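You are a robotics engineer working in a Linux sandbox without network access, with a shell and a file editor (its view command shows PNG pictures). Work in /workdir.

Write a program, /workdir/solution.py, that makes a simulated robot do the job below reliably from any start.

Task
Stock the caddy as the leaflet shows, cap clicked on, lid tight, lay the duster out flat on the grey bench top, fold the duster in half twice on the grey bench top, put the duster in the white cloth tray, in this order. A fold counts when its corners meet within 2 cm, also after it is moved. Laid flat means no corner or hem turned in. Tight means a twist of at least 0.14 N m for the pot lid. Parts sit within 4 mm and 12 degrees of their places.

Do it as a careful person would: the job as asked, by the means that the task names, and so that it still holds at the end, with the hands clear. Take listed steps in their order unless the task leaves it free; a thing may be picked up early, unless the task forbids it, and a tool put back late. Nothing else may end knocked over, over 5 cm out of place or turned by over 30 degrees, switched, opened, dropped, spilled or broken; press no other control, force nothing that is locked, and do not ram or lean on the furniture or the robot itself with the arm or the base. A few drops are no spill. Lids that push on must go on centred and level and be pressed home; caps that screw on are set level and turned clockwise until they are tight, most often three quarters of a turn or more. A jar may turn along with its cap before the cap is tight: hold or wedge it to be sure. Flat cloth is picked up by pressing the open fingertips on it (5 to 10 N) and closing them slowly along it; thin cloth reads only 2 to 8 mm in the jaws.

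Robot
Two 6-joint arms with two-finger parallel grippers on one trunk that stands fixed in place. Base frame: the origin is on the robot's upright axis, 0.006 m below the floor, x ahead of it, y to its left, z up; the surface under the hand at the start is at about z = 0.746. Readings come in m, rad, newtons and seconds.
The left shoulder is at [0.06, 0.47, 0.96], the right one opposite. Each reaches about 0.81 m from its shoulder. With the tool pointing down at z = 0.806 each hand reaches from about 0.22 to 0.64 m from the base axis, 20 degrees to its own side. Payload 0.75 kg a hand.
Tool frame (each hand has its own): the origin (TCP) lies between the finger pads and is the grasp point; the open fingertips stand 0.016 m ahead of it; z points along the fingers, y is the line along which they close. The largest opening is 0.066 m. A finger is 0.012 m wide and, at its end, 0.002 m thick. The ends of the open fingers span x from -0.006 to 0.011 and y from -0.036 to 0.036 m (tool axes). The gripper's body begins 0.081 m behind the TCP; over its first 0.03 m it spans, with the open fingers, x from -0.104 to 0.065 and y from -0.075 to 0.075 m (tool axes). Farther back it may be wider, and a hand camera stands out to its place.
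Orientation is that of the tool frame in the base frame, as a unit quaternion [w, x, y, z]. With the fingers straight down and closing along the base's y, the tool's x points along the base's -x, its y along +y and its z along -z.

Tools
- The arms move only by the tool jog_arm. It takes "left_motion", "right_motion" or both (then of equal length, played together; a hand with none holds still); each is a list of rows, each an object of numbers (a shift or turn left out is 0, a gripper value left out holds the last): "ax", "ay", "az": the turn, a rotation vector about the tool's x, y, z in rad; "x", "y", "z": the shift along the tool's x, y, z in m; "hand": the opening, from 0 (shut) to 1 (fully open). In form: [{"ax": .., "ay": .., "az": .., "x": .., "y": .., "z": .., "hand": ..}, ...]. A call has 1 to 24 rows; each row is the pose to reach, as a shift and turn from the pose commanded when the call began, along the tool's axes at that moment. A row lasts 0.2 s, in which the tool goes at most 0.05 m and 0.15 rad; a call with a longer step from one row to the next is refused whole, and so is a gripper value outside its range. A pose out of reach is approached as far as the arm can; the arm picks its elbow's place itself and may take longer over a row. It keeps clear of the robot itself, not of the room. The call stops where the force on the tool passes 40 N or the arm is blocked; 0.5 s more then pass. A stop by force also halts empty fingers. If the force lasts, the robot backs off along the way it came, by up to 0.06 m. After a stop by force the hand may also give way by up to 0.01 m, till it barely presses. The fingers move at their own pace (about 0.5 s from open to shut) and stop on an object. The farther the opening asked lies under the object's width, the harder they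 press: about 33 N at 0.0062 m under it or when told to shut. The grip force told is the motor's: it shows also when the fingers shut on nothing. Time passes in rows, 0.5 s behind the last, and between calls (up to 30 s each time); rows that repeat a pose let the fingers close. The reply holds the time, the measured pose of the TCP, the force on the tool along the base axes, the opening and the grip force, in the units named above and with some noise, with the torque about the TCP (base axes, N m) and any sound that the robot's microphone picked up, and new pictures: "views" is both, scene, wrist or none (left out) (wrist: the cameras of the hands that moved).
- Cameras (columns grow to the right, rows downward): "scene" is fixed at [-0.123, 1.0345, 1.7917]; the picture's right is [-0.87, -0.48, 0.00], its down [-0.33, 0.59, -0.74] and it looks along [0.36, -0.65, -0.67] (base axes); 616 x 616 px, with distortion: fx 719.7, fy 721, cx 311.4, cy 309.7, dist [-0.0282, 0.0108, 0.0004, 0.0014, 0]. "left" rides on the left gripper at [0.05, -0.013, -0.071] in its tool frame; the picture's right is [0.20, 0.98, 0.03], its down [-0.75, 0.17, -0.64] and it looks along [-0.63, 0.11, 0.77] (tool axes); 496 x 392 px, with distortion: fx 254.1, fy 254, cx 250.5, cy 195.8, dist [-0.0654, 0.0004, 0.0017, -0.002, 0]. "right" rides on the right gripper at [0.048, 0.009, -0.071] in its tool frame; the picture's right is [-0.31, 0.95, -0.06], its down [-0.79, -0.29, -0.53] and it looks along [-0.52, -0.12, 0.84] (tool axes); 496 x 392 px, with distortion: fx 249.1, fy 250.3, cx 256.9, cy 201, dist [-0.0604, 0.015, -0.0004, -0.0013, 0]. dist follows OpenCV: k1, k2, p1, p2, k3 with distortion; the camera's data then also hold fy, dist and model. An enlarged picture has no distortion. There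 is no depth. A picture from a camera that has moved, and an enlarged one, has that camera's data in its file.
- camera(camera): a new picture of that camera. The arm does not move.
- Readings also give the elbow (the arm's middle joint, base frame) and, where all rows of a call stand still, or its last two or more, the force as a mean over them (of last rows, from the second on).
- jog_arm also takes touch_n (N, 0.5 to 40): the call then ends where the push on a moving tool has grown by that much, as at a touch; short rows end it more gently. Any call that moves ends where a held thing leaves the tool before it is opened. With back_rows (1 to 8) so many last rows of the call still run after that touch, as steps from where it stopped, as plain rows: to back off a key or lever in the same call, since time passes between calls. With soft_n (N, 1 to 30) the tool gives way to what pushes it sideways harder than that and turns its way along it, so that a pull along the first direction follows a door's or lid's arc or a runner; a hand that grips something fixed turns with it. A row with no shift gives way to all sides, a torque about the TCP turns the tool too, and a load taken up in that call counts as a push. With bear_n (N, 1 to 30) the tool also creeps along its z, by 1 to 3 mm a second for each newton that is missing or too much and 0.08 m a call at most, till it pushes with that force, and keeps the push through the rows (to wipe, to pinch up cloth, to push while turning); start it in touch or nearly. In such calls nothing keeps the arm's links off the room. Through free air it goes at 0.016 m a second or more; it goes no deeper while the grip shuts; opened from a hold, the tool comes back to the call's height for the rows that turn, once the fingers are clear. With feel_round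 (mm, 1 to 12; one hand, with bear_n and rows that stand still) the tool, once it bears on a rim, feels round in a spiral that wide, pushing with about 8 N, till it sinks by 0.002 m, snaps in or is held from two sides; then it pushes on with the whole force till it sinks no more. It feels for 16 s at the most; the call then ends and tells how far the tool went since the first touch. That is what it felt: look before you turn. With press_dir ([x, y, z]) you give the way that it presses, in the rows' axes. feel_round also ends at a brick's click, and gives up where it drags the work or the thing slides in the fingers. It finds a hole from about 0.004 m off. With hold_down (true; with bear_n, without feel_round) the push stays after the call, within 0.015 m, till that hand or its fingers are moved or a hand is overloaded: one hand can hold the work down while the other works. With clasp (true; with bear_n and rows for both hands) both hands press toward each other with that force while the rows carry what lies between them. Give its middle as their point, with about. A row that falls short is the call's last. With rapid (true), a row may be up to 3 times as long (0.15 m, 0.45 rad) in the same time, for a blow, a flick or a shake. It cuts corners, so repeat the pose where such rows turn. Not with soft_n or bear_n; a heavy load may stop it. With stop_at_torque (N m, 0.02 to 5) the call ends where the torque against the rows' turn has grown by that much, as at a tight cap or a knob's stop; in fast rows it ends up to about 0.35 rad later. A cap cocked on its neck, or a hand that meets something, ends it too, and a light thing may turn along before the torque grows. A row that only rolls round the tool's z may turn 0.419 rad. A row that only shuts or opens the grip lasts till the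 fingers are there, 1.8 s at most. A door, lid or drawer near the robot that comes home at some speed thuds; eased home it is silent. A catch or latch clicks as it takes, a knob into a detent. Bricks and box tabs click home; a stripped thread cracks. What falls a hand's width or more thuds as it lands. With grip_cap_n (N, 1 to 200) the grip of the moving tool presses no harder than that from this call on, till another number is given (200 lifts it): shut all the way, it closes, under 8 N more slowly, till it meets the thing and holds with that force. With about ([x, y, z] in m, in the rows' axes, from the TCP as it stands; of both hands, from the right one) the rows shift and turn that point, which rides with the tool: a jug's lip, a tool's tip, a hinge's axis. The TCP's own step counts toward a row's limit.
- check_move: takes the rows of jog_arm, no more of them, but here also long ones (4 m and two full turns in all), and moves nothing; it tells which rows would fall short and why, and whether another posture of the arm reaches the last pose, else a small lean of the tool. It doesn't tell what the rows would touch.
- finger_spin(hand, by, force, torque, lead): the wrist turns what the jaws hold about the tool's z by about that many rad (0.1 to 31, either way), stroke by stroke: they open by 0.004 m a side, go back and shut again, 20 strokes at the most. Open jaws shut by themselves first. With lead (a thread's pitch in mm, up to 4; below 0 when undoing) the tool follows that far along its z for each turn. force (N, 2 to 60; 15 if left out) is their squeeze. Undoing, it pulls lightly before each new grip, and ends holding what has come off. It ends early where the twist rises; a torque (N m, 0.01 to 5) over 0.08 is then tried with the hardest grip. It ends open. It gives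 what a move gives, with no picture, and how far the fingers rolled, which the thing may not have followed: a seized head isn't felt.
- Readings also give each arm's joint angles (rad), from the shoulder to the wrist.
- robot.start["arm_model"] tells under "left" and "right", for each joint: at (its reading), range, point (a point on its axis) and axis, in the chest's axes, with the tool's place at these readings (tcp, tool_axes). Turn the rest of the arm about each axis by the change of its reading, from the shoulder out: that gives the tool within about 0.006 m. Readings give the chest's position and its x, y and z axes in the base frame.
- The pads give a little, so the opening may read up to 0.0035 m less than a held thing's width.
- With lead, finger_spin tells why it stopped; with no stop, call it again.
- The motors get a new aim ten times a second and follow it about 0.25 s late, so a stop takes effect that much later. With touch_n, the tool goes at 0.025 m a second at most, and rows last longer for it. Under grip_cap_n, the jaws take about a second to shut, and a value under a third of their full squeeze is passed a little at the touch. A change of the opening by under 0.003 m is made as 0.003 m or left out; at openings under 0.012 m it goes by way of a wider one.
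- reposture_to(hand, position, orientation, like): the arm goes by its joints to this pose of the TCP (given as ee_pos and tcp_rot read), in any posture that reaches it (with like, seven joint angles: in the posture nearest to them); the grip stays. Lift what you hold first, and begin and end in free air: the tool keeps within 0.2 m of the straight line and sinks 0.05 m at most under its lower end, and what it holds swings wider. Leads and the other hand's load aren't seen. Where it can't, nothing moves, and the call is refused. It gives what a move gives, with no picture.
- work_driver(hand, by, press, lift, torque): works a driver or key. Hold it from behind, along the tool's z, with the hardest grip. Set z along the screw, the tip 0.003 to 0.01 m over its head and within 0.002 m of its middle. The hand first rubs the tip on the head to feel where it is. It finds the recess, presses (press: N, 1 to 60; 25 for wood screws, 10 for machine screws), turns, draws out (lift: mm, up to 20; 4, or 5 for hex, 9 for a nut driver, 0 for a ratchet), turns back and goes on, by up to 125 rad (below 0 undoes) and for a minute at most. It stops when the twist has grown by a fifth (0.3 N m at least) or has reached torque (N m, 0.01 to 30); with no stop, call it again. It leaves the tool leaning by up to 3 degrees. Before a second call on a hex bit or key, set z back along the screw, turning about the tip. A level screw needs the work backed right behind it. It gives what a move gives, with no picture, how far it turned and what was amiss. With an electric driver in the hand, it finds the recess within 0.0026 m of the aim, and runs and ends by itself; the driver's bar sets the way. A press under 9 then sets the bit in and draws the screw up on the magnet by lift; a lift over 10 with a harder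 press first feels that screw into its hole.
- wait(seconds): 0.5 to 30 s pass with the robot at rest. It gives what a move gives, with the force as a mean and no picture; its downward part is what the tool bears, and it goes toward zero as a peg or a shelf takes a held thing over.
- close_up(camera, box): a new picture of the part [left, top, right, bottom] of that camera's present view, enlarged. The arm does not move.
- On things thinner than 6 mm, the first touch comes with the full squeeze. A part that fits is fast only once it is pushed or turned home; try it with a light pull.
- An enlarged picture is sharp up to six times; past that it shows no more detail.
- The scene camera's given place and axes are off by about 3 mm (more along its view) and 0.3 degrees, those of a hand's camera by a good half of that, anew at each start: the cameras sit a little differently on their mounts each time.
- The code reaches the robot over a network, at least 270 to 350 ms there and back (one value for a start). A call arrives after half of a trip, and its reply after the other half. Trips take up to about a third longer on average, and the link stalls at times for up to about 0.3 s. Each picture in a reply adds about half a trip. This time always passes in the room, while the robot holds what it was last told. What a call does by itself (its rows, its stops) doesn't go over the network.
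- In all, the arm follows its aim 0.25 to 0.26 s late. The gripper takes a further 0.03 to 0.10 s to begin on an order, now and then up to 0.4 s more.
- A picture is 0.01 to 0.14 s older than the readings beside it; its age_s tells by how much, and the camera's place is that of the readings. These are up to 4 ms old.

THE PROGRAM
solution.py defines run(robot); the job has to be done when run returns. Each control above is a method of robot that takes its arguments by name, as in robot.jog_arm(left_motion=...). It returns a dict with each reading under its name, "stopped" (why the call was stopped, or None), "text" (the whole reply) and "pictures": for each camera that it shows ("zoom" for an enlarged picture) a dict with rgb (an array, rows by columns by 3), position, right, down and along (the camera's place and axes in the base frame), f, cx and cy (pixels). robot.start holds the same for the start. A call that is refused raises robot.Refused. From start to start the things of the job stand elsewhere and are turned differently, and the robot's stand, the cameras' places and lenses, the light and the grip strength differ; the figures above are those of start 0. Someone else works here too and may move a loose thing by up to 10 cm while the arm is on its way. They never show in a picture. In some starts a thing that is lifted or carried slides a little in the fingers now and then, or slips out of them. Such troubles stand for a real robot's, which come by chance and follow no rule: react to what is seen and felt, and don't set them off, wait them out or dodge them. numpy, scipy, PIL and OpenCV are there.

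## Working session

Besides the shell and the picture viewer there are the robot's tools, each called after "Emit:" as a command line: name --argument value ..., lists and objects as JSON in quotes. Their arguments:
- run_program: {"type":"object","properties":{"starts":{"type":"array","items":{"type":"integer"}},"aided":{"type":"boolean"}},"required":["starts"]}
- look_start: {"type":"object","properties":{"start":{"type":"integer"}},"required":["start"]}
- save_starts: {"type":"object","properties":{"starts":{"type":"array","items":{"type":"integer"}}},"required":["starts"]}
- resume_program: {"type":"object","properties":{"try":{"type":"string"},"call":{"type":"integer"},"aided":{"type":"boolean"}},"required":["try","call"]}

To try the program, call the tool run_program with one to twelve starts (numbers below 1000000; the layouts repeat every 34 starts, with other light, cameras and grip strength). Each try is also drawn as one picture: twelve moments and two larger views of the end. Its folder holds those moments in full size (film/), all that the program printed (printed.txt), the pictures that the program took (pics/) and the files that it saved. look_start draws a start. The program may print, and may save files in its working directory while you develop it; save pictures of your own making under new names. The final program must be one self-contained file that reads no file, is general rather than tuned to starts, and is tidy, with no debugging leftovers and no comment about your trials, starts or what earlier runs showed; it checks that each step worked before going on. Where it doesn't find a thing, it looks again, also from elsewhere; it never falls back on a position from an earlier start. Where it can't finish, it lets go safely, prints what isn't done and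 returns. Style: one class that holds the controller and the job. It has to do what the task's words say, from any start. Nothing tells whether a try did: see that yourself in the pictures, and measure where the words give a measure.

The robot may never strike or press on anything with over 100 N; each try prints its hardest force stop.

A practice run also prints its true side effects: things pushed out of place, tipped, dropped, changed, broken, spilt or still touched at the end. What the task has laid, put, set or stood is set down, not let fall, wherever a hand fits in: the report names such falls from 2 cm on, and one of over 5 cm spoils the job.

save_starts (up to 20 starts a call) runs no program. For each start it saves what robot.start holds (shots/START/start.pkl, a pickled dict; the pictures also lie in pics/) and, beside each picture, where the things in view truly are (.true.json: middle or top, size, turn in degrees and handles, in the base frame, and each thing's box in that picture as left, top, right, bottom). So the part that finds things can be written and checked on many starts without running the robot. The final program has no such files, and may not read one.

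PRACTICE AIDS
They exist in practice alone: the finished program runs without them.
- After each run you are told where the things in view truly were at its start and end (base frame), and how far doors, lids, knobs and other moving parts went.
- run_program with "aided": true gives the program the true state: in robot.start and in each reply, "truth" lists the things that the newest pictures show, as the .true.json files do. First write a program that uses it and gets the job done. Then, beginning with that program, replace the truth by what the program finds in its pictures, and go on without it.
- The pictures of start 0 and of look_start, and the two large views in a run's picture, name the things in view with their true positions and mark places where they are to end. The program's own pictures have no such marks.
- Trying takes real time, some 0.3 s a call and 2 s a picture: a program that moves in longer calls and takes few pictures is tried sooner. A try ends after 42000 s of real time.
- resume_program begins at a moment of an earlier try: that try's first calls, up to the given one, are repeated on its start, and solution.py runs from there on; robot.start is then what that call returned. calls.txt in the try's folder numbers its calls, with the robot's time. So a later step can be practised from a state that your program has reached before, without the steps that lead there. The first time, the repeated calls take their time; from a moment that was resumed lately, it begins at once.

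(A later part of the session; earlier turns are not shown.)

View /workdir/tmp/o.png

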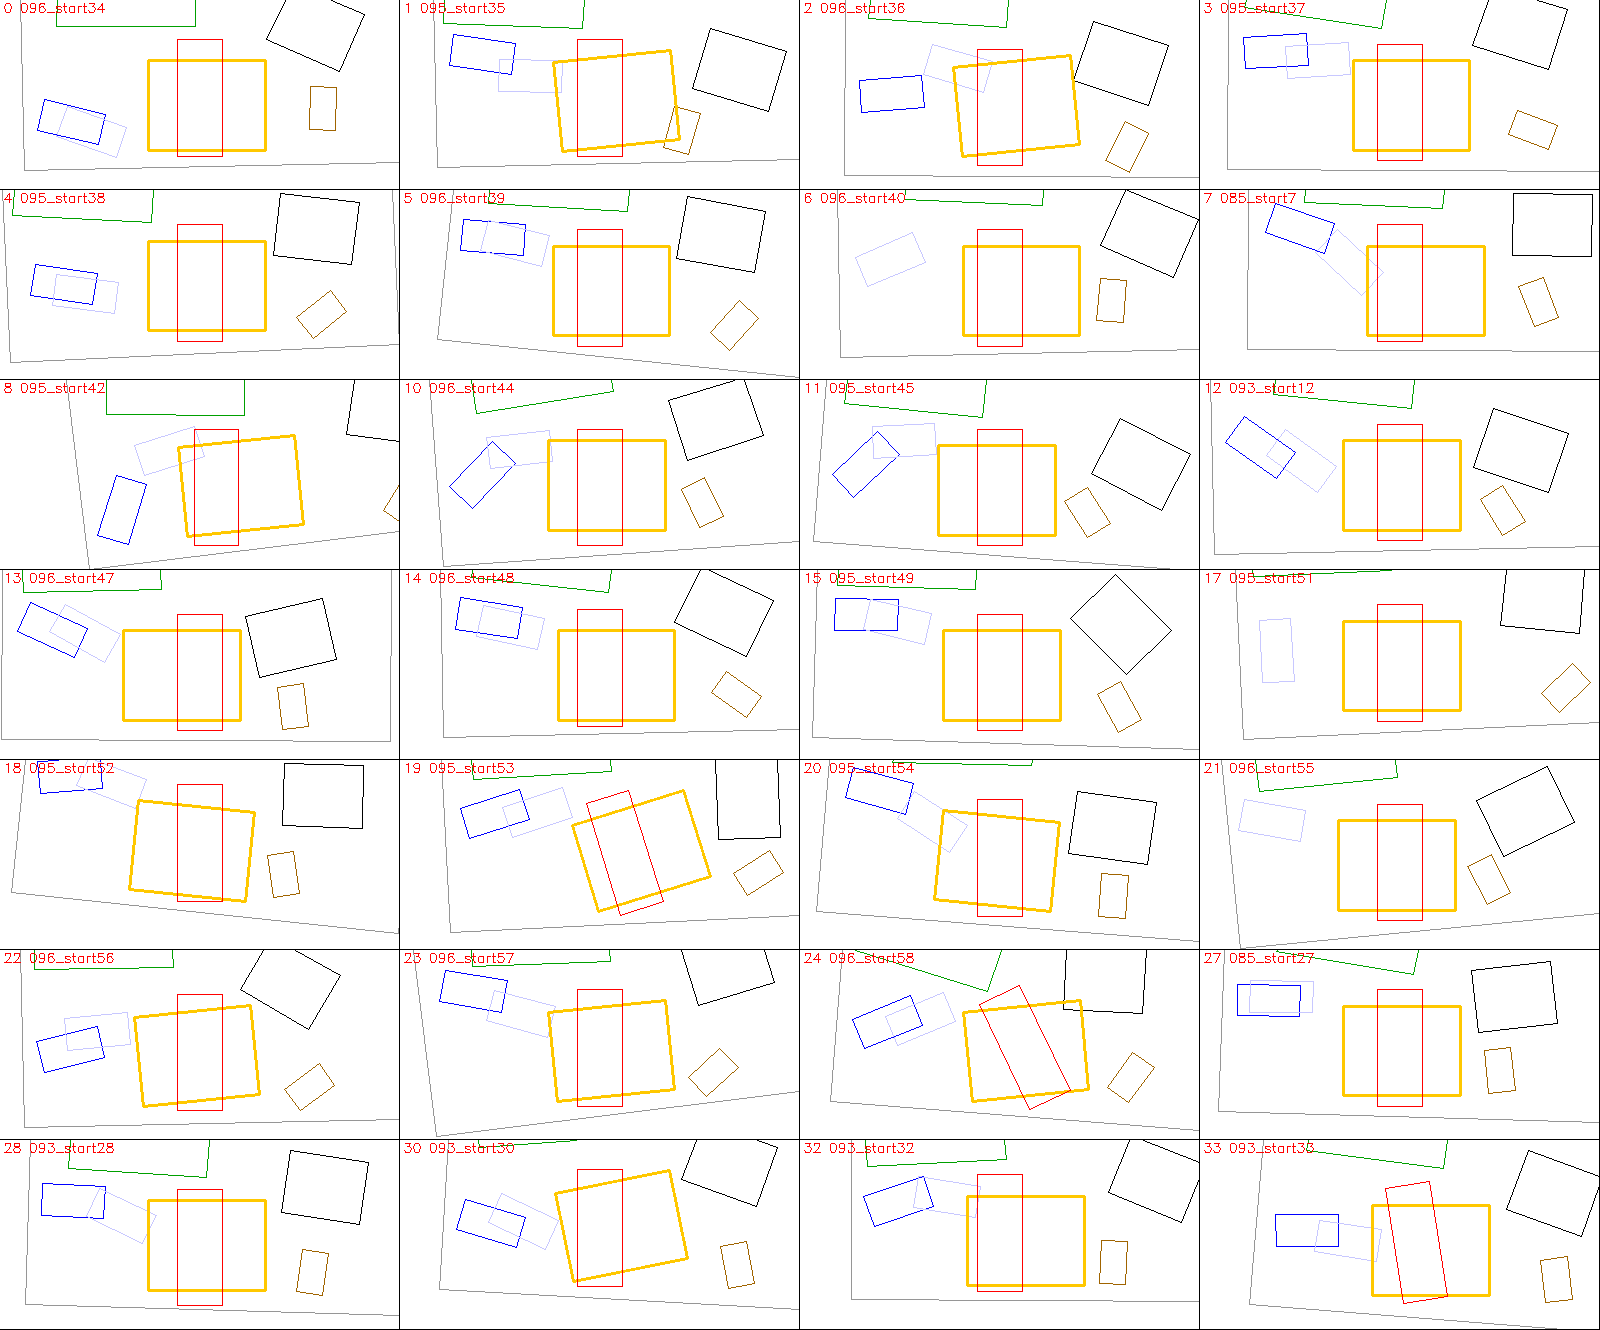

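```bash
cd /workdir && export PYTHONPATH=$PYTHONPATH:. && cat > tmp/e.py <<'EOF'
from dev.ed import *
f='src/70_cloth.py'
put(f,'choose_site','''    def choose_site(self, tows):
        """Choose where the duster is to lie flat; gives the tow that makes room for it there, or None."""
        sites = np.array([pose(about_z(yaw), spot) for yaw in np.arange(-3, 4) * 0.1
                          for spot in level_grid(np.array([0.44, -0.02, self.level]), 0.15, 0.015).reshape(-1, 3)
                          if abs(spot[0] - 0.44) < 0.07])

        def placed(points):
            return np.vstack(points) @ sites[:, :3, :3].transpose(0, 2, 1) + sites[:, None, :3, 3] + 0.003 * UP

        def crowding(name, frame, points, enough):
            gaps = distance_to(name, frame, points.reshape(-1, 3)).reshape(len(sites), -1).min(1)
            return np.maximum(enough - gaps, 0) ** 2 + 4 * np.maximum(0.025 - gaps, 0) ** 2

        rims = placed([even_ring(box_corners(size)[:4], 0.0447) + 0.02 * (size[0] > size[1]) * EX
                       for size in (DUSTER_SIZE, DUSTER_SIZE[[1, 0, 2]], 0.4 * DUSTER_SIZE)])
        fingers, wrists = (placed([(x, SENSE[hand] * y, 0) for x in (-0.09, -0.035, 0.02, 0.075) for hand in HANDS]) for y in (0.2, 0.26))
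        reach = length(flat(placed([(0.11, -0.145 * SENSE[hand], 0) for hand in HANDS]) - list(SHOULDER.values()))).max(1)
        crowded = (sum(0.6 * crowding(name, self.place[name], points, 0.06) for points in (rims, fingers)
                       for name in ("tray", "rest", "leaflet") if name in self.place)
                   + 2 * np.maximum(0.035 - self.bench_margin(rims).min(1), 0) ** 2 + 0.5 * np.maximum(reach - 0.58, 0) ** 2
                   + 3 * np.maximum(0.265 - rims[..., 0].min(1), 0) ** 2)
        options = []
        for name, shift in [("can", np.zeros(3)), *tows]:
            caddy = self.towed(name, shift)
            total = crowded + 0.6 * crowding("caddy", caddy, rims, 0.11) + 0.6 * crowding("caddy", caddy, wrists, 0.1)
            cost = 0.0004 * shift.any() + 0.002 * length(shift) + 0.001 * length(caddy[:3, 0] - self.place["caddy"][:3, 0])
            options.append((total.min() + cost, name, shift, sites[total.argmin()]))
        for cost, name, shift, self.site in sorted(options, key=lambda option: option[0]):
            self.note('site', cost * 1e3, shift, self.site[:3, 3], bearing(self.site[:, 0]))  #D
            if not shift.any():
                return None
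            towing = self.towing(name, shift)
            if towing:
                return name, shift, *towing
''')
sub('src/10_head.py',"FOLDS = [(0.05, 0.0,","FOLDS = [(0.05, 0.05,")
EOF
python tmp/e.py; python build.py -; python tmp/t11.py
```

```text
UNKNOWN in_tool
unused: {'work'} set()
0 [0.07] [('000000000000000000000', 28), ('001000100000000000000', 12)] [0.45 0.  ] 1.7
1 [0.16] [('100000000000000000200', 14), ('022112100000000000000', 13)] [0.45 0.  ] 3.3
2 [0.19] [('000000000000000000000', 24), ('023220000000000000330', 12)] [0.42 0.  ] 3.1
3 [0.13] [('000000000000000000000', 53), ('000000000000000000000', 13)] [0.44 0.  ] 2.1
4 [0.1] [('000000000000000000000', 52), ('000000100000000000100', 15)] [0.47 0.  ] 2.1
5 [0.07] [('000000000000000000000', 27), ('000000000000000000000', 12)] [0.45 0.  ] 1.5
6 [0.04, 0.04] [('000000000000000000000', 52), ('011111000000000000000', 12)] [0.45 0.  ] 3.2
7 [0.19] [('000000000000000000000', 43), ('001000000000000000200', 12)] [0.47 0.  ] 1.6
8 [0.13] [('000000000000001010000', 18), ('000000000000000000000', 21)] [ 0.44 -0.08] 1.4
10 [0.1] [('000000000000000000000', 26), ('044001100000000000200', 12)] [0.42 0.  ] 1.7
11 [0.1] [('000000000000000000000', 34), ('044011100000000000000', 12)] [0.42 0.  ] 1.9
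12 [0.16] [('000000000000000000000', 46), ('011010000000000000200', 13)] [0.44 0.  ] 3.8
13 [0.1] [('000000000000000000001', 14), ('044220000000000000110', 12)] [0.44 0.  ] 2.6
14 [0.07] [('000000000000000000000', 37), ('000000000000000000100', 12)] [0.45 0.  ] 3.1
15 [0.1] [('000000000000000000000', 56), ('000000000000000000000', 14)] [0.44 0.  ] 1.9
17 [] [('000000000000000000000', 44), ('000000000000000000100', 16)] [0.47 0.  ] 0.5
18 [0.07, 0.07] [('000000000000000000000', 62), ('011110100000000000000', 15)] [0.5 0. ] 2.6
19 [0.13] [('000000000000000000000', 47), ('022000000000000000000', 15)] [0.45 0.  ] 1.5
20 [0.19, 0.04] [('000000000000000000000', 53), ('000000000000000000200', 14)] [0.45 0.  ] 2.1
21 [] [('000000000000000000001', 14), ('033111100000000000000', 13)] [0.44 0.  ] 0.5
22 [0.1] [('000000000000000000023', 12), ('000000100000000000100', 15)] [0.44 0.  ] 2.1
23 [0.16] [('000000000000000000000', 62), ('000001100000000000000', 16)] [0.45 0.  ] 1.6
24 [0.1] [('000000000000000000000', 50), ('012111100000000000000', 12)] [ 0.47 -0.1 ] 2.2
27 [0.04] [('000000000000000000000', 32), ('011111100000000000200', 14)] [0.45 0.  ] 2.2
28 [0.16] [('000000000000000000000', 40), ('001001100000000000000', 12)] [0.42 0.  ] 2.1
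30 [0.13] [('000000000000000000000', 20), ('000000000000000000100', 12)] [0.48 0.  ] 2.0
32 [0.16] [('000000000000000000000', 22), ('022011000000000000000', 13)] [0.47 0.  ] 2.6
33 [0.16] [('000000000000000000000', 19), ('000000000000000000000', 13)] [ 0.44 -0.05] 2.3
```

View /workdir/tmp/o.png

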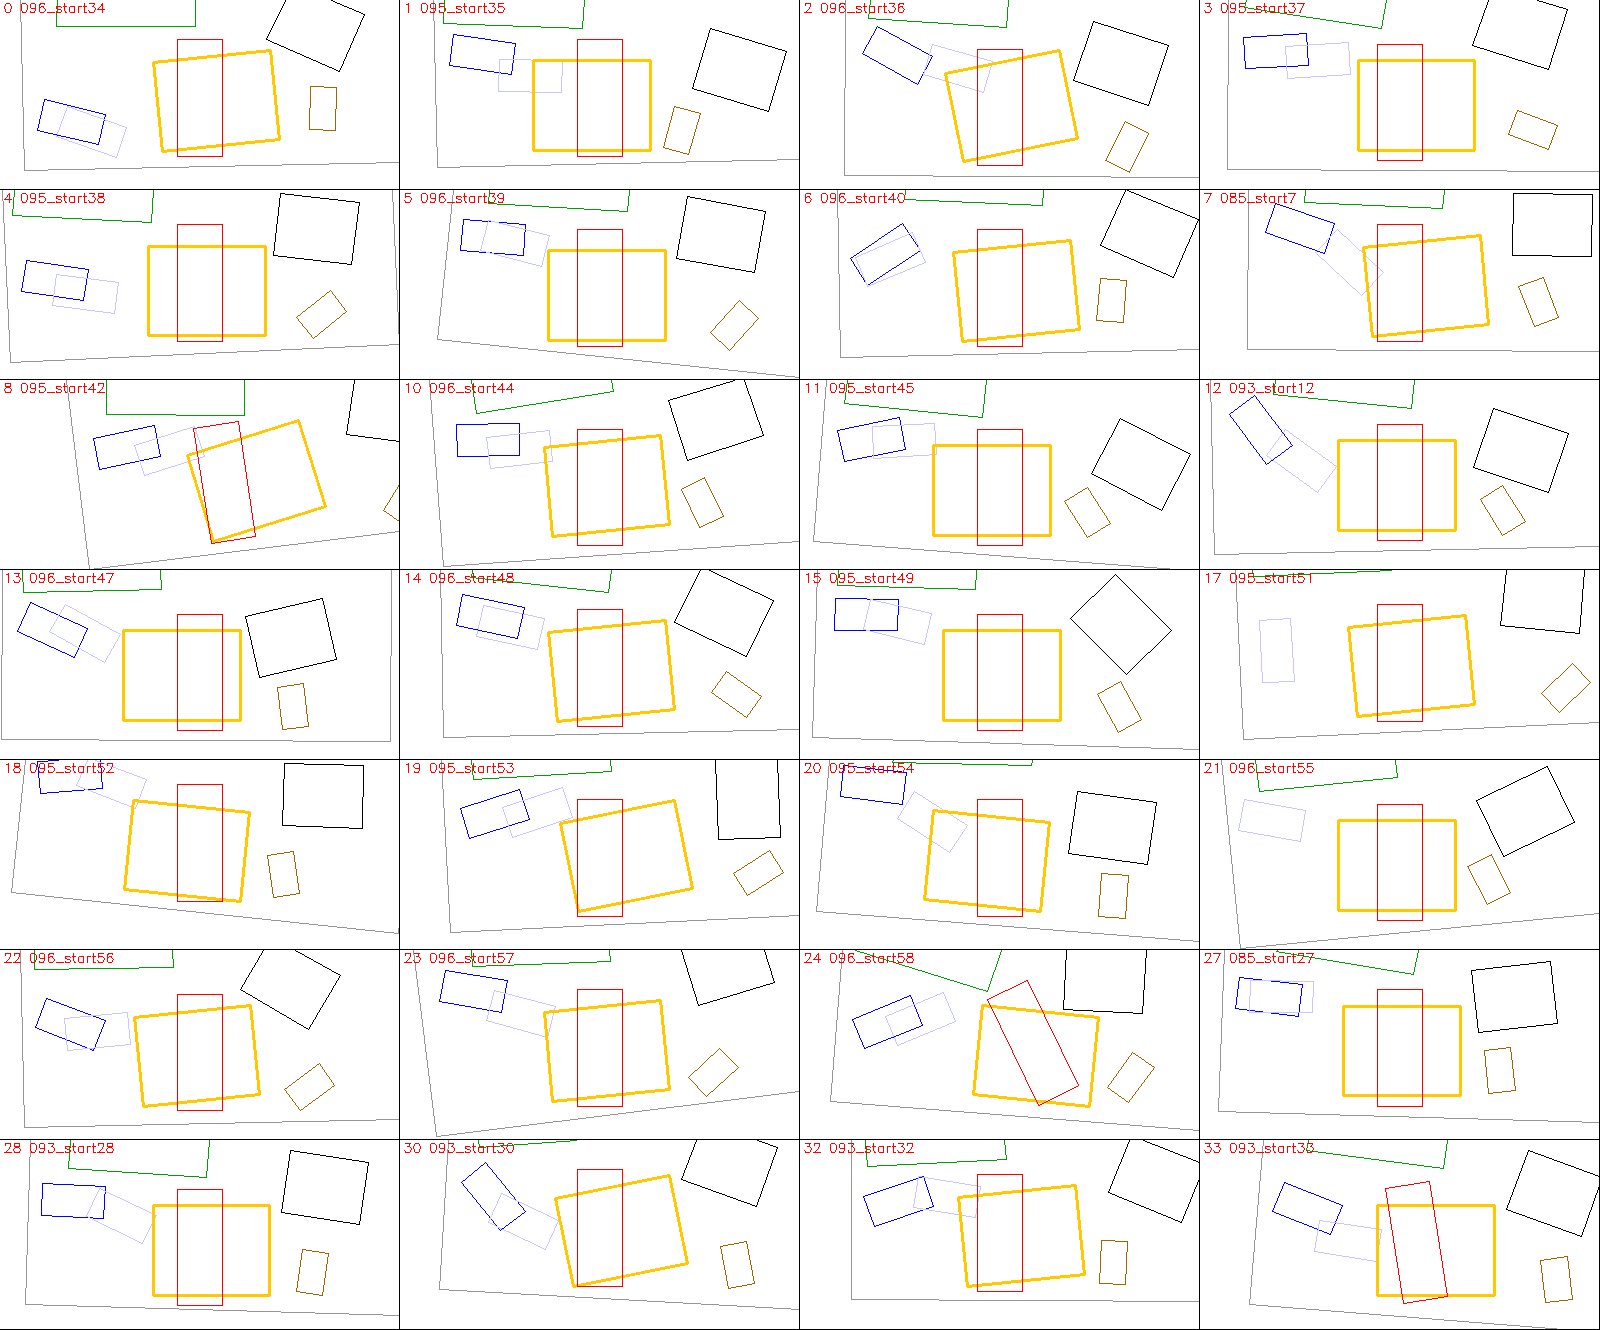

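```bash
cd /workdir && export PYTHONPATH=$PYTHONPATH:. && sed -i 's/for y in (0.2, 0.26))/for y in (0.215, 0.25))/; s/if options\[-1\]\[0\] > 0.012:/if options[-1][0] > 0.009:/' src/70_cloth.py && python build.py - && python tmp/t11.py | cut -c1-100 | awk '{printf "%s%s", $0, (NR%2?"   ":"\n")}'; cat runs/096_start46/notes.txt | cut -c1-220 | head -40; python dev/show.py calibrate find_caddy refind_caddy track_caddy
```

```text
UNKNOWN in_tool
unused: {'work'} set()
0 [0.07] [('000000000000000000000', 16), ('000000000000000000000', 12)] [0.45 0.  ] 2.1   1 [0.16] [('011000000000000000010', 9), ('000011000000000000000', 9)] [0.45 0.  ] 2.0
2 [0.19] [('000000000000000000000', 14), ('000000000000000000100', 12)] [0.42 0.  ] 2.0   3 [0.13] [('000000000000000000000', 44), ('000000000000000000000', 22)] [0.44 0.  ] 1.6
4 [0.1] [('000000000000000000000', 23), ('000000000000000000000', 24)] [0.47 0.  ] 2.1   5 [0.07] [('000000000000000000000', 32), ('000000000000000000000', 9)] [0.45 0.  ] 1.8
6 [] [('000000000000000000000', 22), ('011011000000000000000', 9)] [0.45 0.  ] 1.2   7 [0.19] [('000000000000000000000', 43), ('000000000000000000100', 9)] [0.47 0.  ] 2.4
8 [0.13] [('000000000000001010000', 18), ('000000000000000000000', 21)] [ 0.42 -0.05] 1.6   10 [0.1] [('000000000000000000000', 12), ('011010100000000000100', 9)] [0.42 0.  ] 1.9
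11 [0.1] [('000000000000000000000', 23), ('011010000000000000000', 9)] [0.42 0.  ] 1.5   12 [0.16] [('000000000000000000000', 37), ('000000000000000000200', 12)] [0.44 0.  ] 3.3
13 [0.1] [('000000000000000000001', 9), ('022220000000000000000', 12)] [0.44 0.  ] 2.4   14 [0.07] [('000000000000000000000', 37), ('000000000000000000100', 12)] [0.45 0.  ] 3.0
15 [0.1] [('000000000000000000000', 56), ('000000000000000000000', 14)] [0.44 0.  ] 2.1   17 [] [('000000000000000000000', 44), ('000000000000000000100', 16)] [0.47 0.  ] 0.4
18 [0.07, 0.07] [('000000000000000000000', 53), ('000010100000000000000', 9)] [0.5 0. ] 3.2   19 [0.13] [('000000000000000000000', 47), ('012000000000000000000', 9)] [0.45 0.  ] 1.4
20 [0.19, 0.04] [('000000000000000000000', 53), ('000000000000000000200', 14)] [0.45 0.  ] 1.7   21 [] [('000000000000000000001', 14), ('022011100000000000000', 9)] [0.44 0.  ] 0.7
22 [0.1] [('000000000000000000012', 10), ('000000100000000000100', 15)] [0.44 0.  ] 2.4   23 [0.16] [('000000000000000000000', 60), ('000001100000000000000', 16)] [0.45 0.  ] 2.3
24 [0.16, 0.1, 0.04] [('000000000000000000000', 15), ('000000000000000000000', 47)] [ 0.44 -0.02] 6.   27 [0.04] [('000000000000000000000', 35), ('000000000000000000100', 9)] [0.45 0.  ] 2.2
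28 [0.16] [('000000000000000000000', 40), ('000001100000000000000', 9)] [0.42 0.  ] 2.1   30 [0.1] [('001000000000000000000', 9), ('000000000000000000000', 10)] [ 0.48 -0.08] 3.0
32 [0.16] [('000000000000000000000', 15), ('000011000000000000000', 9)] [0.47 0.  ] 2.5   33 [0.16] [('000000000000000000000', 19), ('000000000000000000000', 13)] [ 0.44 -0.05] 2.9
[5 3.4] search_caddy [1.] True [0.51 0.31 0.74]
[9 9.1] confirm leaflet scene 0.7876 0.5742 [685.8  193.77 733.24] -95.9404 ('vs truth', [-16.9, 12.4, 2.0], -96.0, 0)
[9 9.1]    first 0.7146
[9 9.1] duster 0.6922 ('vs truth', [-3.7, 7.9, 23.5], None, None)
[10 9.1] confirm tray scene 0.7609 0.9813 [ 551.06 -362.53  733.24] 71.4625 ('vs truth', [5.2, -0.0, -0.5], -109.0, 0)
[10 9.1]    first 0.6485
[11 9.1] confirm rest scene 0.7712 0.694 [ 354.09 -301.17  733.24] 122.3494 ('vs truth', [4.7, -2.3, 0.0], -58.0, 0)
[11 9.1]    first 0.7512
[12 9.1] confirm lid scene 1.0 1.0 [287.13 -58.36 733.24] 0.0 ('vs truth', [2.8, -2.0, 0.2], 3.0, 0)
[12 9.1]    first 0.9913
[13 9.1] confirm cap scene 1.0 0.975 [340.37 161.36 733.24] 0.0 ('vs truth', [0.3, -0.9, -0.5], -18.0, 0)
[13 9.1]    first 0.9148
[14 9.1] confirm can scene 0.6783 0.7521 [326.69 364.2  733.24] 0.0 ('vs truth', [-1.1, -1.1, -0.5], 67.0, 0)
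[14 9.1]    first 0.5295
[15 9.1] confirm oil scene 0.9998 0.9192 [298.23 291.53 733.24] 0.0 ('vs truth', [0.1, -2.0, 0.0], 75.0, 0)
[15 9.1]    first 0.9442
[16 9.1] confirm pot scene 1.0 1.0 [314.81 218.27 733.24] 0.0 ('vs truth', [0.2, -1.2, 0.0], -149.0, 0)
[16 9.1]    first 0.8478
[21 25.4] calib right [0.99] [-2.92 -3.82 12.01]
[25 30.2] calib right [1.] [-9.83  3.46  3.08]
[27 34.4] calib right [1.] [-0.76  1.13  0.26]
[29 39.3] calib right [1.] [ 1.1  -0.8   0.09]
[31 43.8] calib right [1.] [0.64 0.25 0.43]
[33 47.6] calib right [1.] [-0.25  0.36  0.26]
[35 51.3] calib right [1.] [ 0.35  0.1  -0.19]
[35 51.3] calibrated right 7 [ 0.    0.08 -0.12 -0.46  0.92 -0.66] [ 0.32  0.32  0.1   0.81  0.77 -1.53  0.18 -0.27 -0.16  0.4  -0.23 -1.1   1.02  0.61  0.84  1.5   1.64] 1.3838
[40 59.5] calib left [0.] [ 116.4  -120.22  131.54]
[44 65.4] calib left [0.] [ 126.35 -241.48  126.32]
[48 69.7] calib left [0.] [  66.01 -162.45  185.28]
[52 76.0] calib left [0.07] [14.61 11.93 40.74]
[56 80.1] calib left [0.06] [-25.88  -7.67   4.33]
[61 88.5] calib left [0.08] [-56.07 -12.24 -14.03]
[65 95.3] calib left [0.] [ 93.52 -84.87 104.14]
[65 95.3] calibrated left 0 [0. 0. 0. 0. 0. 0.] [0. 0. 0. 0. 0. 0. 0. 0. 0. 0. 0. 0. 0. 0. 0. 0. 0.] 0.0
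[65 95.3] FAILED prepare the left hand's camera doesn't see the caddy
[73 105.0] search_caddy [1.] True [0.5  0.31 0.73]
[77 111.3] confirm leaflet scene 0.803 0.5654 [685.85 194.31 733.17] -96.0069 ('vs truth', [-16.9, 12.8, 1.9], -96.0, 0)
[77 111.3]    first 0.7258
[77 111.3] duster 0.6989 ('vs truth', [1.3, 7.9, 23.4], None, None)
[78 111.3] confirm tray scene 0.6689 0.9813 [ 551.02 -362.34  733.17] 71.4567 ('vs truth', [5.1, 0.2, -0.6], -109.0, 0)
    def calibrate(self, hand):
        """Find how an arm stands, where its joints' zeros lie and how its camera sits."""
        mount, sightings = self.told_mount[hand], []
        spread = np.array([0.005, 0.005, 0.02, 0.008, 0.008, 0.004, 0.008, 0.008, 0.05, 0.04, 0.05,
                           0.002, 0.002, 0.002, 0.0015, 0.0015, 0.002])

        def adopt(x):
            x = x * spread
            self.stand[hand] = shifted(hinge(turn(x[:3]), SHOULDER[hand]), x[3:6])
            self.zero[hand], self.mount[hand] = np.r_[0.0, x[6:11]], mount @ nudge(x[11:])

        def misfit(x):
            adopt(x)
            return np.concatenate([root @ six_of(inverse(self.tool(hand, q) @ self.mount[hand] @ seen) @ caddy)
                                   for q, seen, root, caddy in sightings] + [x])

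        x = np.zeros(len(spread))
        adopt(x)
        for q in self.calibration_postures(hand, 7):
            self.travel(hand, q)
            if len(sightings) < 2:
                self.balance(hand, self.place["caddy"][:3, 3] - 0.1 * EX)
            view = self.look(hand, self.caddy_corners(), 14 if len(sightings) > 1 else 34)
            frame, shares, information = align_caddy(view, self.place["caddy"])
            self.note('calib', hand, shares, (frame - self.place["caddy"])[:3, 3] * 1000)  #D
            if shares[0] > 0.55:
                doubt = np.linalg.inv(information) + np.diag([5e-4] * 3 + [2e-4] * 3) ** 2
                sightings.append((self.q[hand], inverse(view["frame"]) @ frame,
                                  np.linalg.cholesky(np.linalg.inv(doubt)).T, self.place["caddy"]))
                x = least_squares(misfit, x, loss="soft_l1", f_scale=3.0, max_nfev=12).x
                adopt(x)
        self.note('calibrated', hand, len(sightings), np.degrees(self.zero[hand]), x, np.abs(misfit(x)[:-17]).max(initial=0))  #D
        return len(sightings) >= 4
    def find_caddy(self):
        """Find the caddy, and level the scene camera and take the bench's height by it."""
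        middle = np.array([0.45, 0.1, self.level])
        area = level_grid(middle, 0.5, 0.05)[:, 6:-5].reshape(-1, 3)
        for points in (area, area[area[:, 1] > 0.2], area[area[:, 1] < 0.2]):
            self.park(points)
            self.balance("scene", middle)
            found = self.search_caddy()
            if found:
                break
        else:
            raise RuntimeError("the caddy was not found")
        seen, information = inverse(self.scene_frame) @ found[0], found[1]
        told = camera_pose(self.wide["scene"])
        root = np.linalg.cholesky(information).T

        def unpack(x):
            return told @ nudge(x[:6]), pose(about_z(bearing(found[0][:, 0]) + x[6]), found[0][:3, 3] + x[7:])

        def misfit(x):
            camera, caddy = unpack(x)
            return np.r_[root @ six_of(inverse(camera @ seen) @ caddy), x[:3] / 0.004, x[3:6] / 0.003]

        self.scene_frame, self.place["caddy"] = unpack(least_squares(misfit, np.zeros(10), x_scale=0.003).x)
        self.level = self.place["caddy"][2, 3]
        self.stocker = self.nearer_hand(self.place["caddy"][:3, 3])
    def refind_caddy(self):
        """Look for the caddy again; gives how far it has moved."""
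        before = self.caddy_corners()
        for margin in (0.08, 0.02, 0.16):
            self.park(np.vstack([before, self.caddy_corners(margin=margin)]))
            found = self.search_caddy()
            if found:
                self.move_caddy(found[0])
                view = self.look("scene", self.caddy_corners(margin=0.015))
                self.move_caddy(fit_pose([view], caddy_outline, self.place["caddy"], [0, 0, 0.05, 0.01, 0.01, 0],
                                         (0.008, 0.004, 0.002, 0.001))[0])
                return length(self.caddy_corners() - before).max()
        raise RuntimeError("the caddy was not found")
    def track_caddy(self, view):
        """Correct the caddy's place by a hand's close view, or failing that by the scene camera."""
        for view in itertools.chain([view], map(self.look, ["scene"], [self.caddy_corners(margin=0.04)])):
            for reach, angle in [(0.005, 0.0), (0.014, 0.0), (0.014, -0.15), (0.014, -0.3)]:
                guess = hinge(about_z(angle), self.seat("pot")[:3, 3]) @ self.place["caddy"]
                frame, shares, _ = fit_pose([view], caddy_outline, guess, np.array([0, 0, 5, 1, 1, 0]) * reach,
                                            np.geomspace(reach, 0.001, 6))
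                self.note('track', shares, self.caddy_fits(view, frame, shares[0], 8 * reach), (frame - self.place["caddy"])[:3, 3] * 1000, self.miss("caddy", frame))  #D
                if self.caddy_fits(view, frame, shares[0], 8 * reach):
                    return self.move_caddy(frame)
            self.draw(view, caddy_outline, frame, 'track')  #D
        self.lost["caddy"] = self.place["caddy"][:3, 3]
        raise RuntimeError("the caddy is not where it was")
```

```bash
cd /workdir && export PYTHONPATH=$PYTHONPATH:. && python dev/show.py balance look make_view align_caddy tint && python - <<'EOF'
from dev.util import *
V=views('096_start46');ims=[]
for k in (39,40,43,44,51,52,55,56):
    k=max(x for x in V if x<=k);f,l=V[k];print(k,l['control'],l['grey']);ims+=[cv2.resize(cv2.imread(f),(200,160)),cv2.resize(bgr(load(V[k])['image']),(200,160))]
cv2.imwrite('tmp/o.png',np.vstack([np.hstack(ims[::2]),np.hstack(ims[1::2])]))
EOF
```

```text
    def balance(self, camera, centre):
        """Correct the white balance of a camera's plain and enlarged pictures by the bench round a place."""
        spots = level_grid(centre, 0.22, 0.008).reshape(-1, 3)
        for enlarged in (False, True):
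            view = self.look(camera, spots if enlarged else None)
            colours = sample(view["image"], project(view, spots))
            value = colours.mean(1)
            plain = (value > 0.4) & (np.ptp(colours, axis=1) < 0.35 * value)
            if plain.sum() > 60:
                self.grey[camera, enlarged] *= np.percentile(colours[plain], 60, axis=0)
    def look(self, camera, points=None, margin=6):
        """A new view of a camera: all of it, or enlarged on some points."""
        if points is None:
            picture = self.call("camera", camera=camera)["pictures"][camera]
        else:
            size = np.array(self.wide[camera]["rgb"].shape[1::-1])
            pixels = np.clip(self.wide_pixels(camera, points), 0, size)
            half = np.clip(np.ptp(pixels, axis=0) / 2 + margin, size / 12, size / 2 - 1)
            middle = np.clip((pixels.min(0) + pixels.max(0)) / 2, half, size - 1 - half)
            box = [int(value) for value in np.r_[middle - half, middle + half]]
            picture = self.call("close_up", camera=camera, box=box)["pictures"]["zoom"]
        grey = self.grey[camera, points is not None]
        if camera == "scene":
            return make_view(picture, self.scene_frame, grey)
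        tool = camera_pose(picture) @ inverse(self.told_mount[camera])
        self.q[camera] = self.sharpen(camera, self.q[camera], tool)
        return make_view(picture, self.camera_frame(camera), grey)
def make_view(picture, frame, grey):
    """A picture freed of distortion and scaled so that the bench is about (1, 1, 1)."""
    lens = np.array([[picture["f"], 0, picture["cx"]],
                     [0, picture.get("fy", picture["f"]), picture["cy"]], [0, 0, 1]])
    image = np.ascontiguousarray(picture["rgb"])
    if "dist" in picture:
        image = cv2.undistort(image, lens, np.array(picture["dist"], float))
    image = cv2.GaussianBlur((image / grey).astype(np.float32), (0, 0), 0.8)
    return {"frame": frame, "eye": frame[:3, 3], "lens": lens, "image": image,
            "hsv": cv2.cvtColor(image, cv2.COLOR_RGB2HSV), "size": np.array(image.shape[1::-1])}
def align_caddy(view, guess):
    """The caddy's pose in a view whose own orientation may be some degrees off."""
    chart = cv2.resize(np.minimum(tint(view, "blue"), 1), None, fx=0.25, fy=0.25, interpolation=cv2.INTER_AREA)
    pixels = np.stack(np.meshgrid(np.arange(chart.shape[1]), np.arange(chart.shape[0])), -1) * 4 + 1.5
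    middle = carry(guess, CADDY_SIZE[2] * UP) - view["eye"]
    centred = hinge(swing(middle, sight_lines(view, view["size"] / 2)), view["eye"])
    lines, pad, trials = sight_lines(view, pixels), 60, []
    for roll, nearer in itertools.product(np.arange(-4, 5) * 0.045, (-0.02, 0.0, 0.02)):
        frame = centred @ hinge(turn(unit(middle) * roll), view["eye"]) @ shifted(guess, unit(middle) * nearer)
        eye, local = carry(inverse(frame), view["eye"]), lines @ frame[:3, :3]
        spots = eye + local * (CADDY_SIZE[2] - eye[2]) / np.minimum(local[..., 2:], -1e-3)
        weights = caddy_pattern(spots[..., 0], spots[..., 1]).astype(np.float32)
        _, score, _, corner = cv2.minMaxLoc(cv2.matchTemplate(np.pad(chart - 0.4, pad), weights, cv2.TM_CCORR))
        ends = sight_lines(view, [view["size"] / 2, view["size"] / 2 + 4 * (np.array(corner) - pad)])
        trials.append((score, hinge(swing(*ends), view["eye"]) @ frame))
    start = max(trials, key=lambda trial: trial[0])[1]
    return fit_pose([view], caddy_outline, start, [0.05] * 3 + [0.02] * 3,
                    (0.006, 0.004, 0.003, 0.002, 0.001, 0.0005), noise=0.0002)
def tint(view, colour):
    """How well each pixel fits a colour, from 0 to 1."""
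    if colour not in view:
        hue, saturation, value = cv2.split(view["hsv"])
        if colour == "black":
            share = ramp(value, 0.48, 0.34) * ramp(saturation * value, 0.14, 0.08)
        elif colour == "light":
            share = 2 * np.clip(value * (1 - saturation) - 0.8, 0, 1)
        elif colour == "grey":
            share = ramp(value, 0.45, 0.62) * ramp(saturation, 0.2, 0.1)
        elif colour == "slate":
            share = ramp(value, 0.08, 0.16) * ramp(value, 1.25, 1.05) * ramp(saturation, 0.3, 0.15)
        else:
            middle, spread, least = HUES[colour]
            saturation = saturation + 0.3 * np.maximum(value - 1.5, 0)
            share = (ramp(np.abs((hue - middle + 180) % 360 - 180), spread + 4, spread - 4)
                     * ramp(saturation, least - 0.07, least + 0.07) * ramp(saturation * value, 0.03, 0.08))
            if colour == "blue":
                share = share * saturation * value
                strong = share[share > 0.15]
                share = np.minimum(share / (np.percentile(strong, 80) if strong.size > 30 else 1.0), 1.2)
        view[colour] = share.astype(np.float32)
    return view[colour]
39 close_up [155. 155. 155.]
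40 close_up [122.01 123.85 147.38]
43 close_up [122.01 123.85 147.38]
44 close_up [ 79.46  93.96 122.92]
51 close_up [ 97.44 108.25 136.33]
52 close_up [ 83.07 103.61 135.81]
55 close_up [ 83.07 103.61 135.81]
56 close_up [ 86.71 105.56 136.72]
```

View /workdir/tmp/o.png

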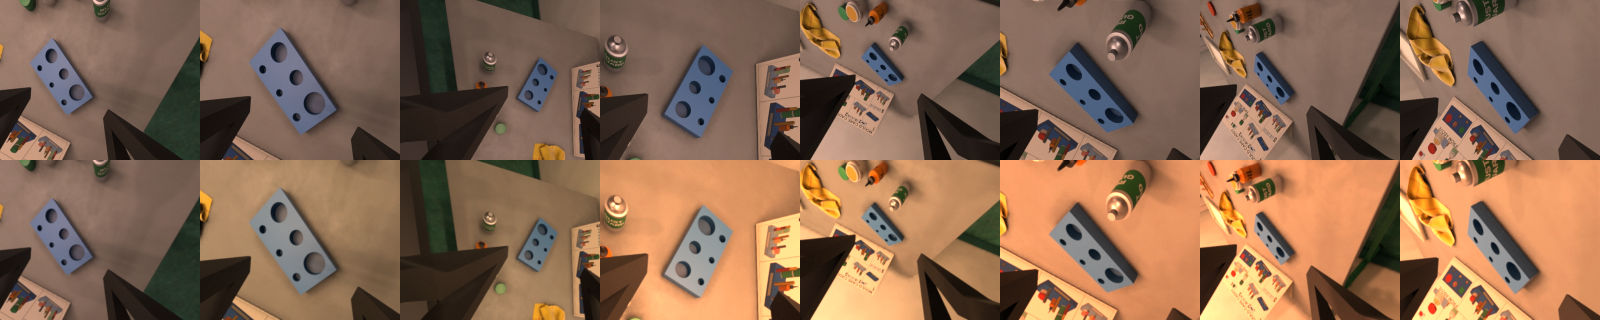

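```bash
cd /workdir && export PYTHONPATH=$PYTHONPATH:. && cat > tmp/e.py <<'EOF'
from dev.ed import *
sub('src/40_look.py',"""            value = colours.mean(1)
            plain = (value > 0.4) & (np.ptp(colours, axis=1) < 0.35 * value)
            if plain.sum() > 60:
                self.grey[camera, enlarged] *= np.percentile(colours[plain], 60, axis=0)
""","""            colours = colours[(colours.mean(1) > 0.36) & (np.ptp(colours, axis=1) < 0.65 * colours.mean(1))]
            if len(colours) > 60:
                astray = length(unit(colours) - np.median(unit(colours), 0))
                self.grey[camera, enlarged] *= np.percentile(colours[astray <= max(0.08, np.median(astray))], 60, axis=0)
""")
EOF
python tmp/e.py; python build.py -; python - <<'EOF'
from dev.util import *
for r in sorted(glob.glob('runs/096_*')):
    r=r[5:];V=views(r);log=pickle.load(open(f'runs/{r}/log.pkl','rb'));T={t['name']:t for e in log[:20] for t in e['reply'].get('truth',[])};c=np.array(T['care caddy']['centre'])-[.1,0,.015];out=[]
    for h in HANDS:
        k=min(k for k in V if V[k][1]['args']['camera']==h)
        v=load(V[k]);spots=level_grid(c,.22,.008).reshape(-1,3);C=sample(v['image'],project(v,spots));val=C.mean(1)
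        p=(val>.4)&(np.ptp(C,axis=1)<.35*val);old=np.percentile(C[p],60,axis=0)
        C=C[(val>.36)&(np.ptp(C,axis=1)<.65*val)];a=length(unit(C)-np.median(unit(C),0));new=np.percentile(C[a<=max(.08,np.median(a))],60,axis=0)
        out+=[(old*155).round(),(new*155).round(),'|']
    print(r,*out)
EOF
cat tmp/y4.py; python build.py tmp/y4.py
```

```text
UNKNOWN in_tool
unused: {'work'} set()
096_start34 [194. 178. 170.] [194. 177. 170.] | [162. 158. 153.] [159. 156. 149.] |
096_start36 [167. 160. 162.] [167. 160. 163.] | [167. 175. 162.] [167. 176. 163.] |
096_start39 [213. 206. 200.] [213. 206. 200.] | [143. 144. 139.] [143. 145. 139.] |
096_start40 [149. 166. 165.] [150. 166. 165.] | [141. 146. 136.] [141. 146. 136.] |
096_start44 [173. 186. 175.] [174. 186. 175.] | [166. 158. 169.] [167. 159. 169.] |
096_start46 [142. 126. 117.] [148. 123. 113.] | [143. 126. 128.] [143. 126. 128.] |
096_start47 [160. 167. 169.] [160. 168. 169.] | [155. 161. 149.] [156. 162. 149.] |
096_start48 [133. 141. 144.] [133. 141. 144.] | [116. 115. 121.] [116. 115. 120.] |
096_start55 [183. 178. 175.] [183. 178. 174.] | [128. 124. 162.] [127. 124. 162.] |
096_start56 [175. 166. 147.] [176. 167. 147.] | [154. 145. 143.] [155. 145. 142.] |
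096_start57 [168. 169. 173.] [168. 169. 173.] | [150. 144. 139.] [150. 144. 139.] |
096_start58 [176. 170. 166.] [177. 171. 166.] | [143. 149. 138.] [144. 149. 138.] |
def experiment(j):
    V['limit']=2700
    if j.seated:
        S=list(j.steps());j.steps=lambda:S[-3 if j.site is not None else -4:]
        j.mark=lambda n,m=j.mark:(j.__dict__.pop('steps',0),j.__dict__.pop('mark',0),m(n))
    j.work()
UNKNOWN in_tool
unused: {'work'} set()
```

```bash
cd /workdir && export PYTHONPATH=$PYTHONPATH:. && python - <<'EOF'
from dev.util import *
r='096_start46';V=views(r);log=pickle.load(open(f'runs/{r}/log.pkl','rb'));T={t['name']:t for e in log[:20] for t in e['reply'].get('truth',[])};c=np.array(T['care caddy']['centre'])-[.1,0,.015]
for k in (38,39,42,43,46,47,50,51):
    V[k][1]['grey']=np.full(3,155.)
    v=load(V[k]);spots=level_grid(c,.22,.008).reshape(-1,3);C=sample(v['image'],project(v,spots));val=C.mean(1)
    m=np.median(C[val>.2],0)*155
    C=C[(val>.36)&(np.ptp(C,axis=1)<.65*val)];a=length(unit(C)-np.median(unit(C),0));new=np.percentile(C[a<=max(.08,np.median(a))],60,axis=0)
    print(k,V[k][1]['control'],(val>0).sum(),len(C),m.round(),(new*155).round())
EOF
```

```text
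38 camera 2255 2082 [134. 118. 109.] [148. 123. 113.]
39 close_up 2256 2072 [129. 110.  97.] [144. 115. 100.]
42 camera 3224 2673 [146. 124. 114.] [157. 131. 121.]
43 close_up 3225 2512 [112.  90.  79.] [119.  95.  82.]
46 camera 2690 2106 [149. 131. 121.] [166. 138. 127.]
47 close_up 2720 2031 [125. 104.  91.] [135. 108.  93.]
50 camera 2449 2236 [151. 129. 120.] [160. 134. 123.]
51 close_up 2454 2181 [128. 104.  93.] [137. 110.  96.]
```

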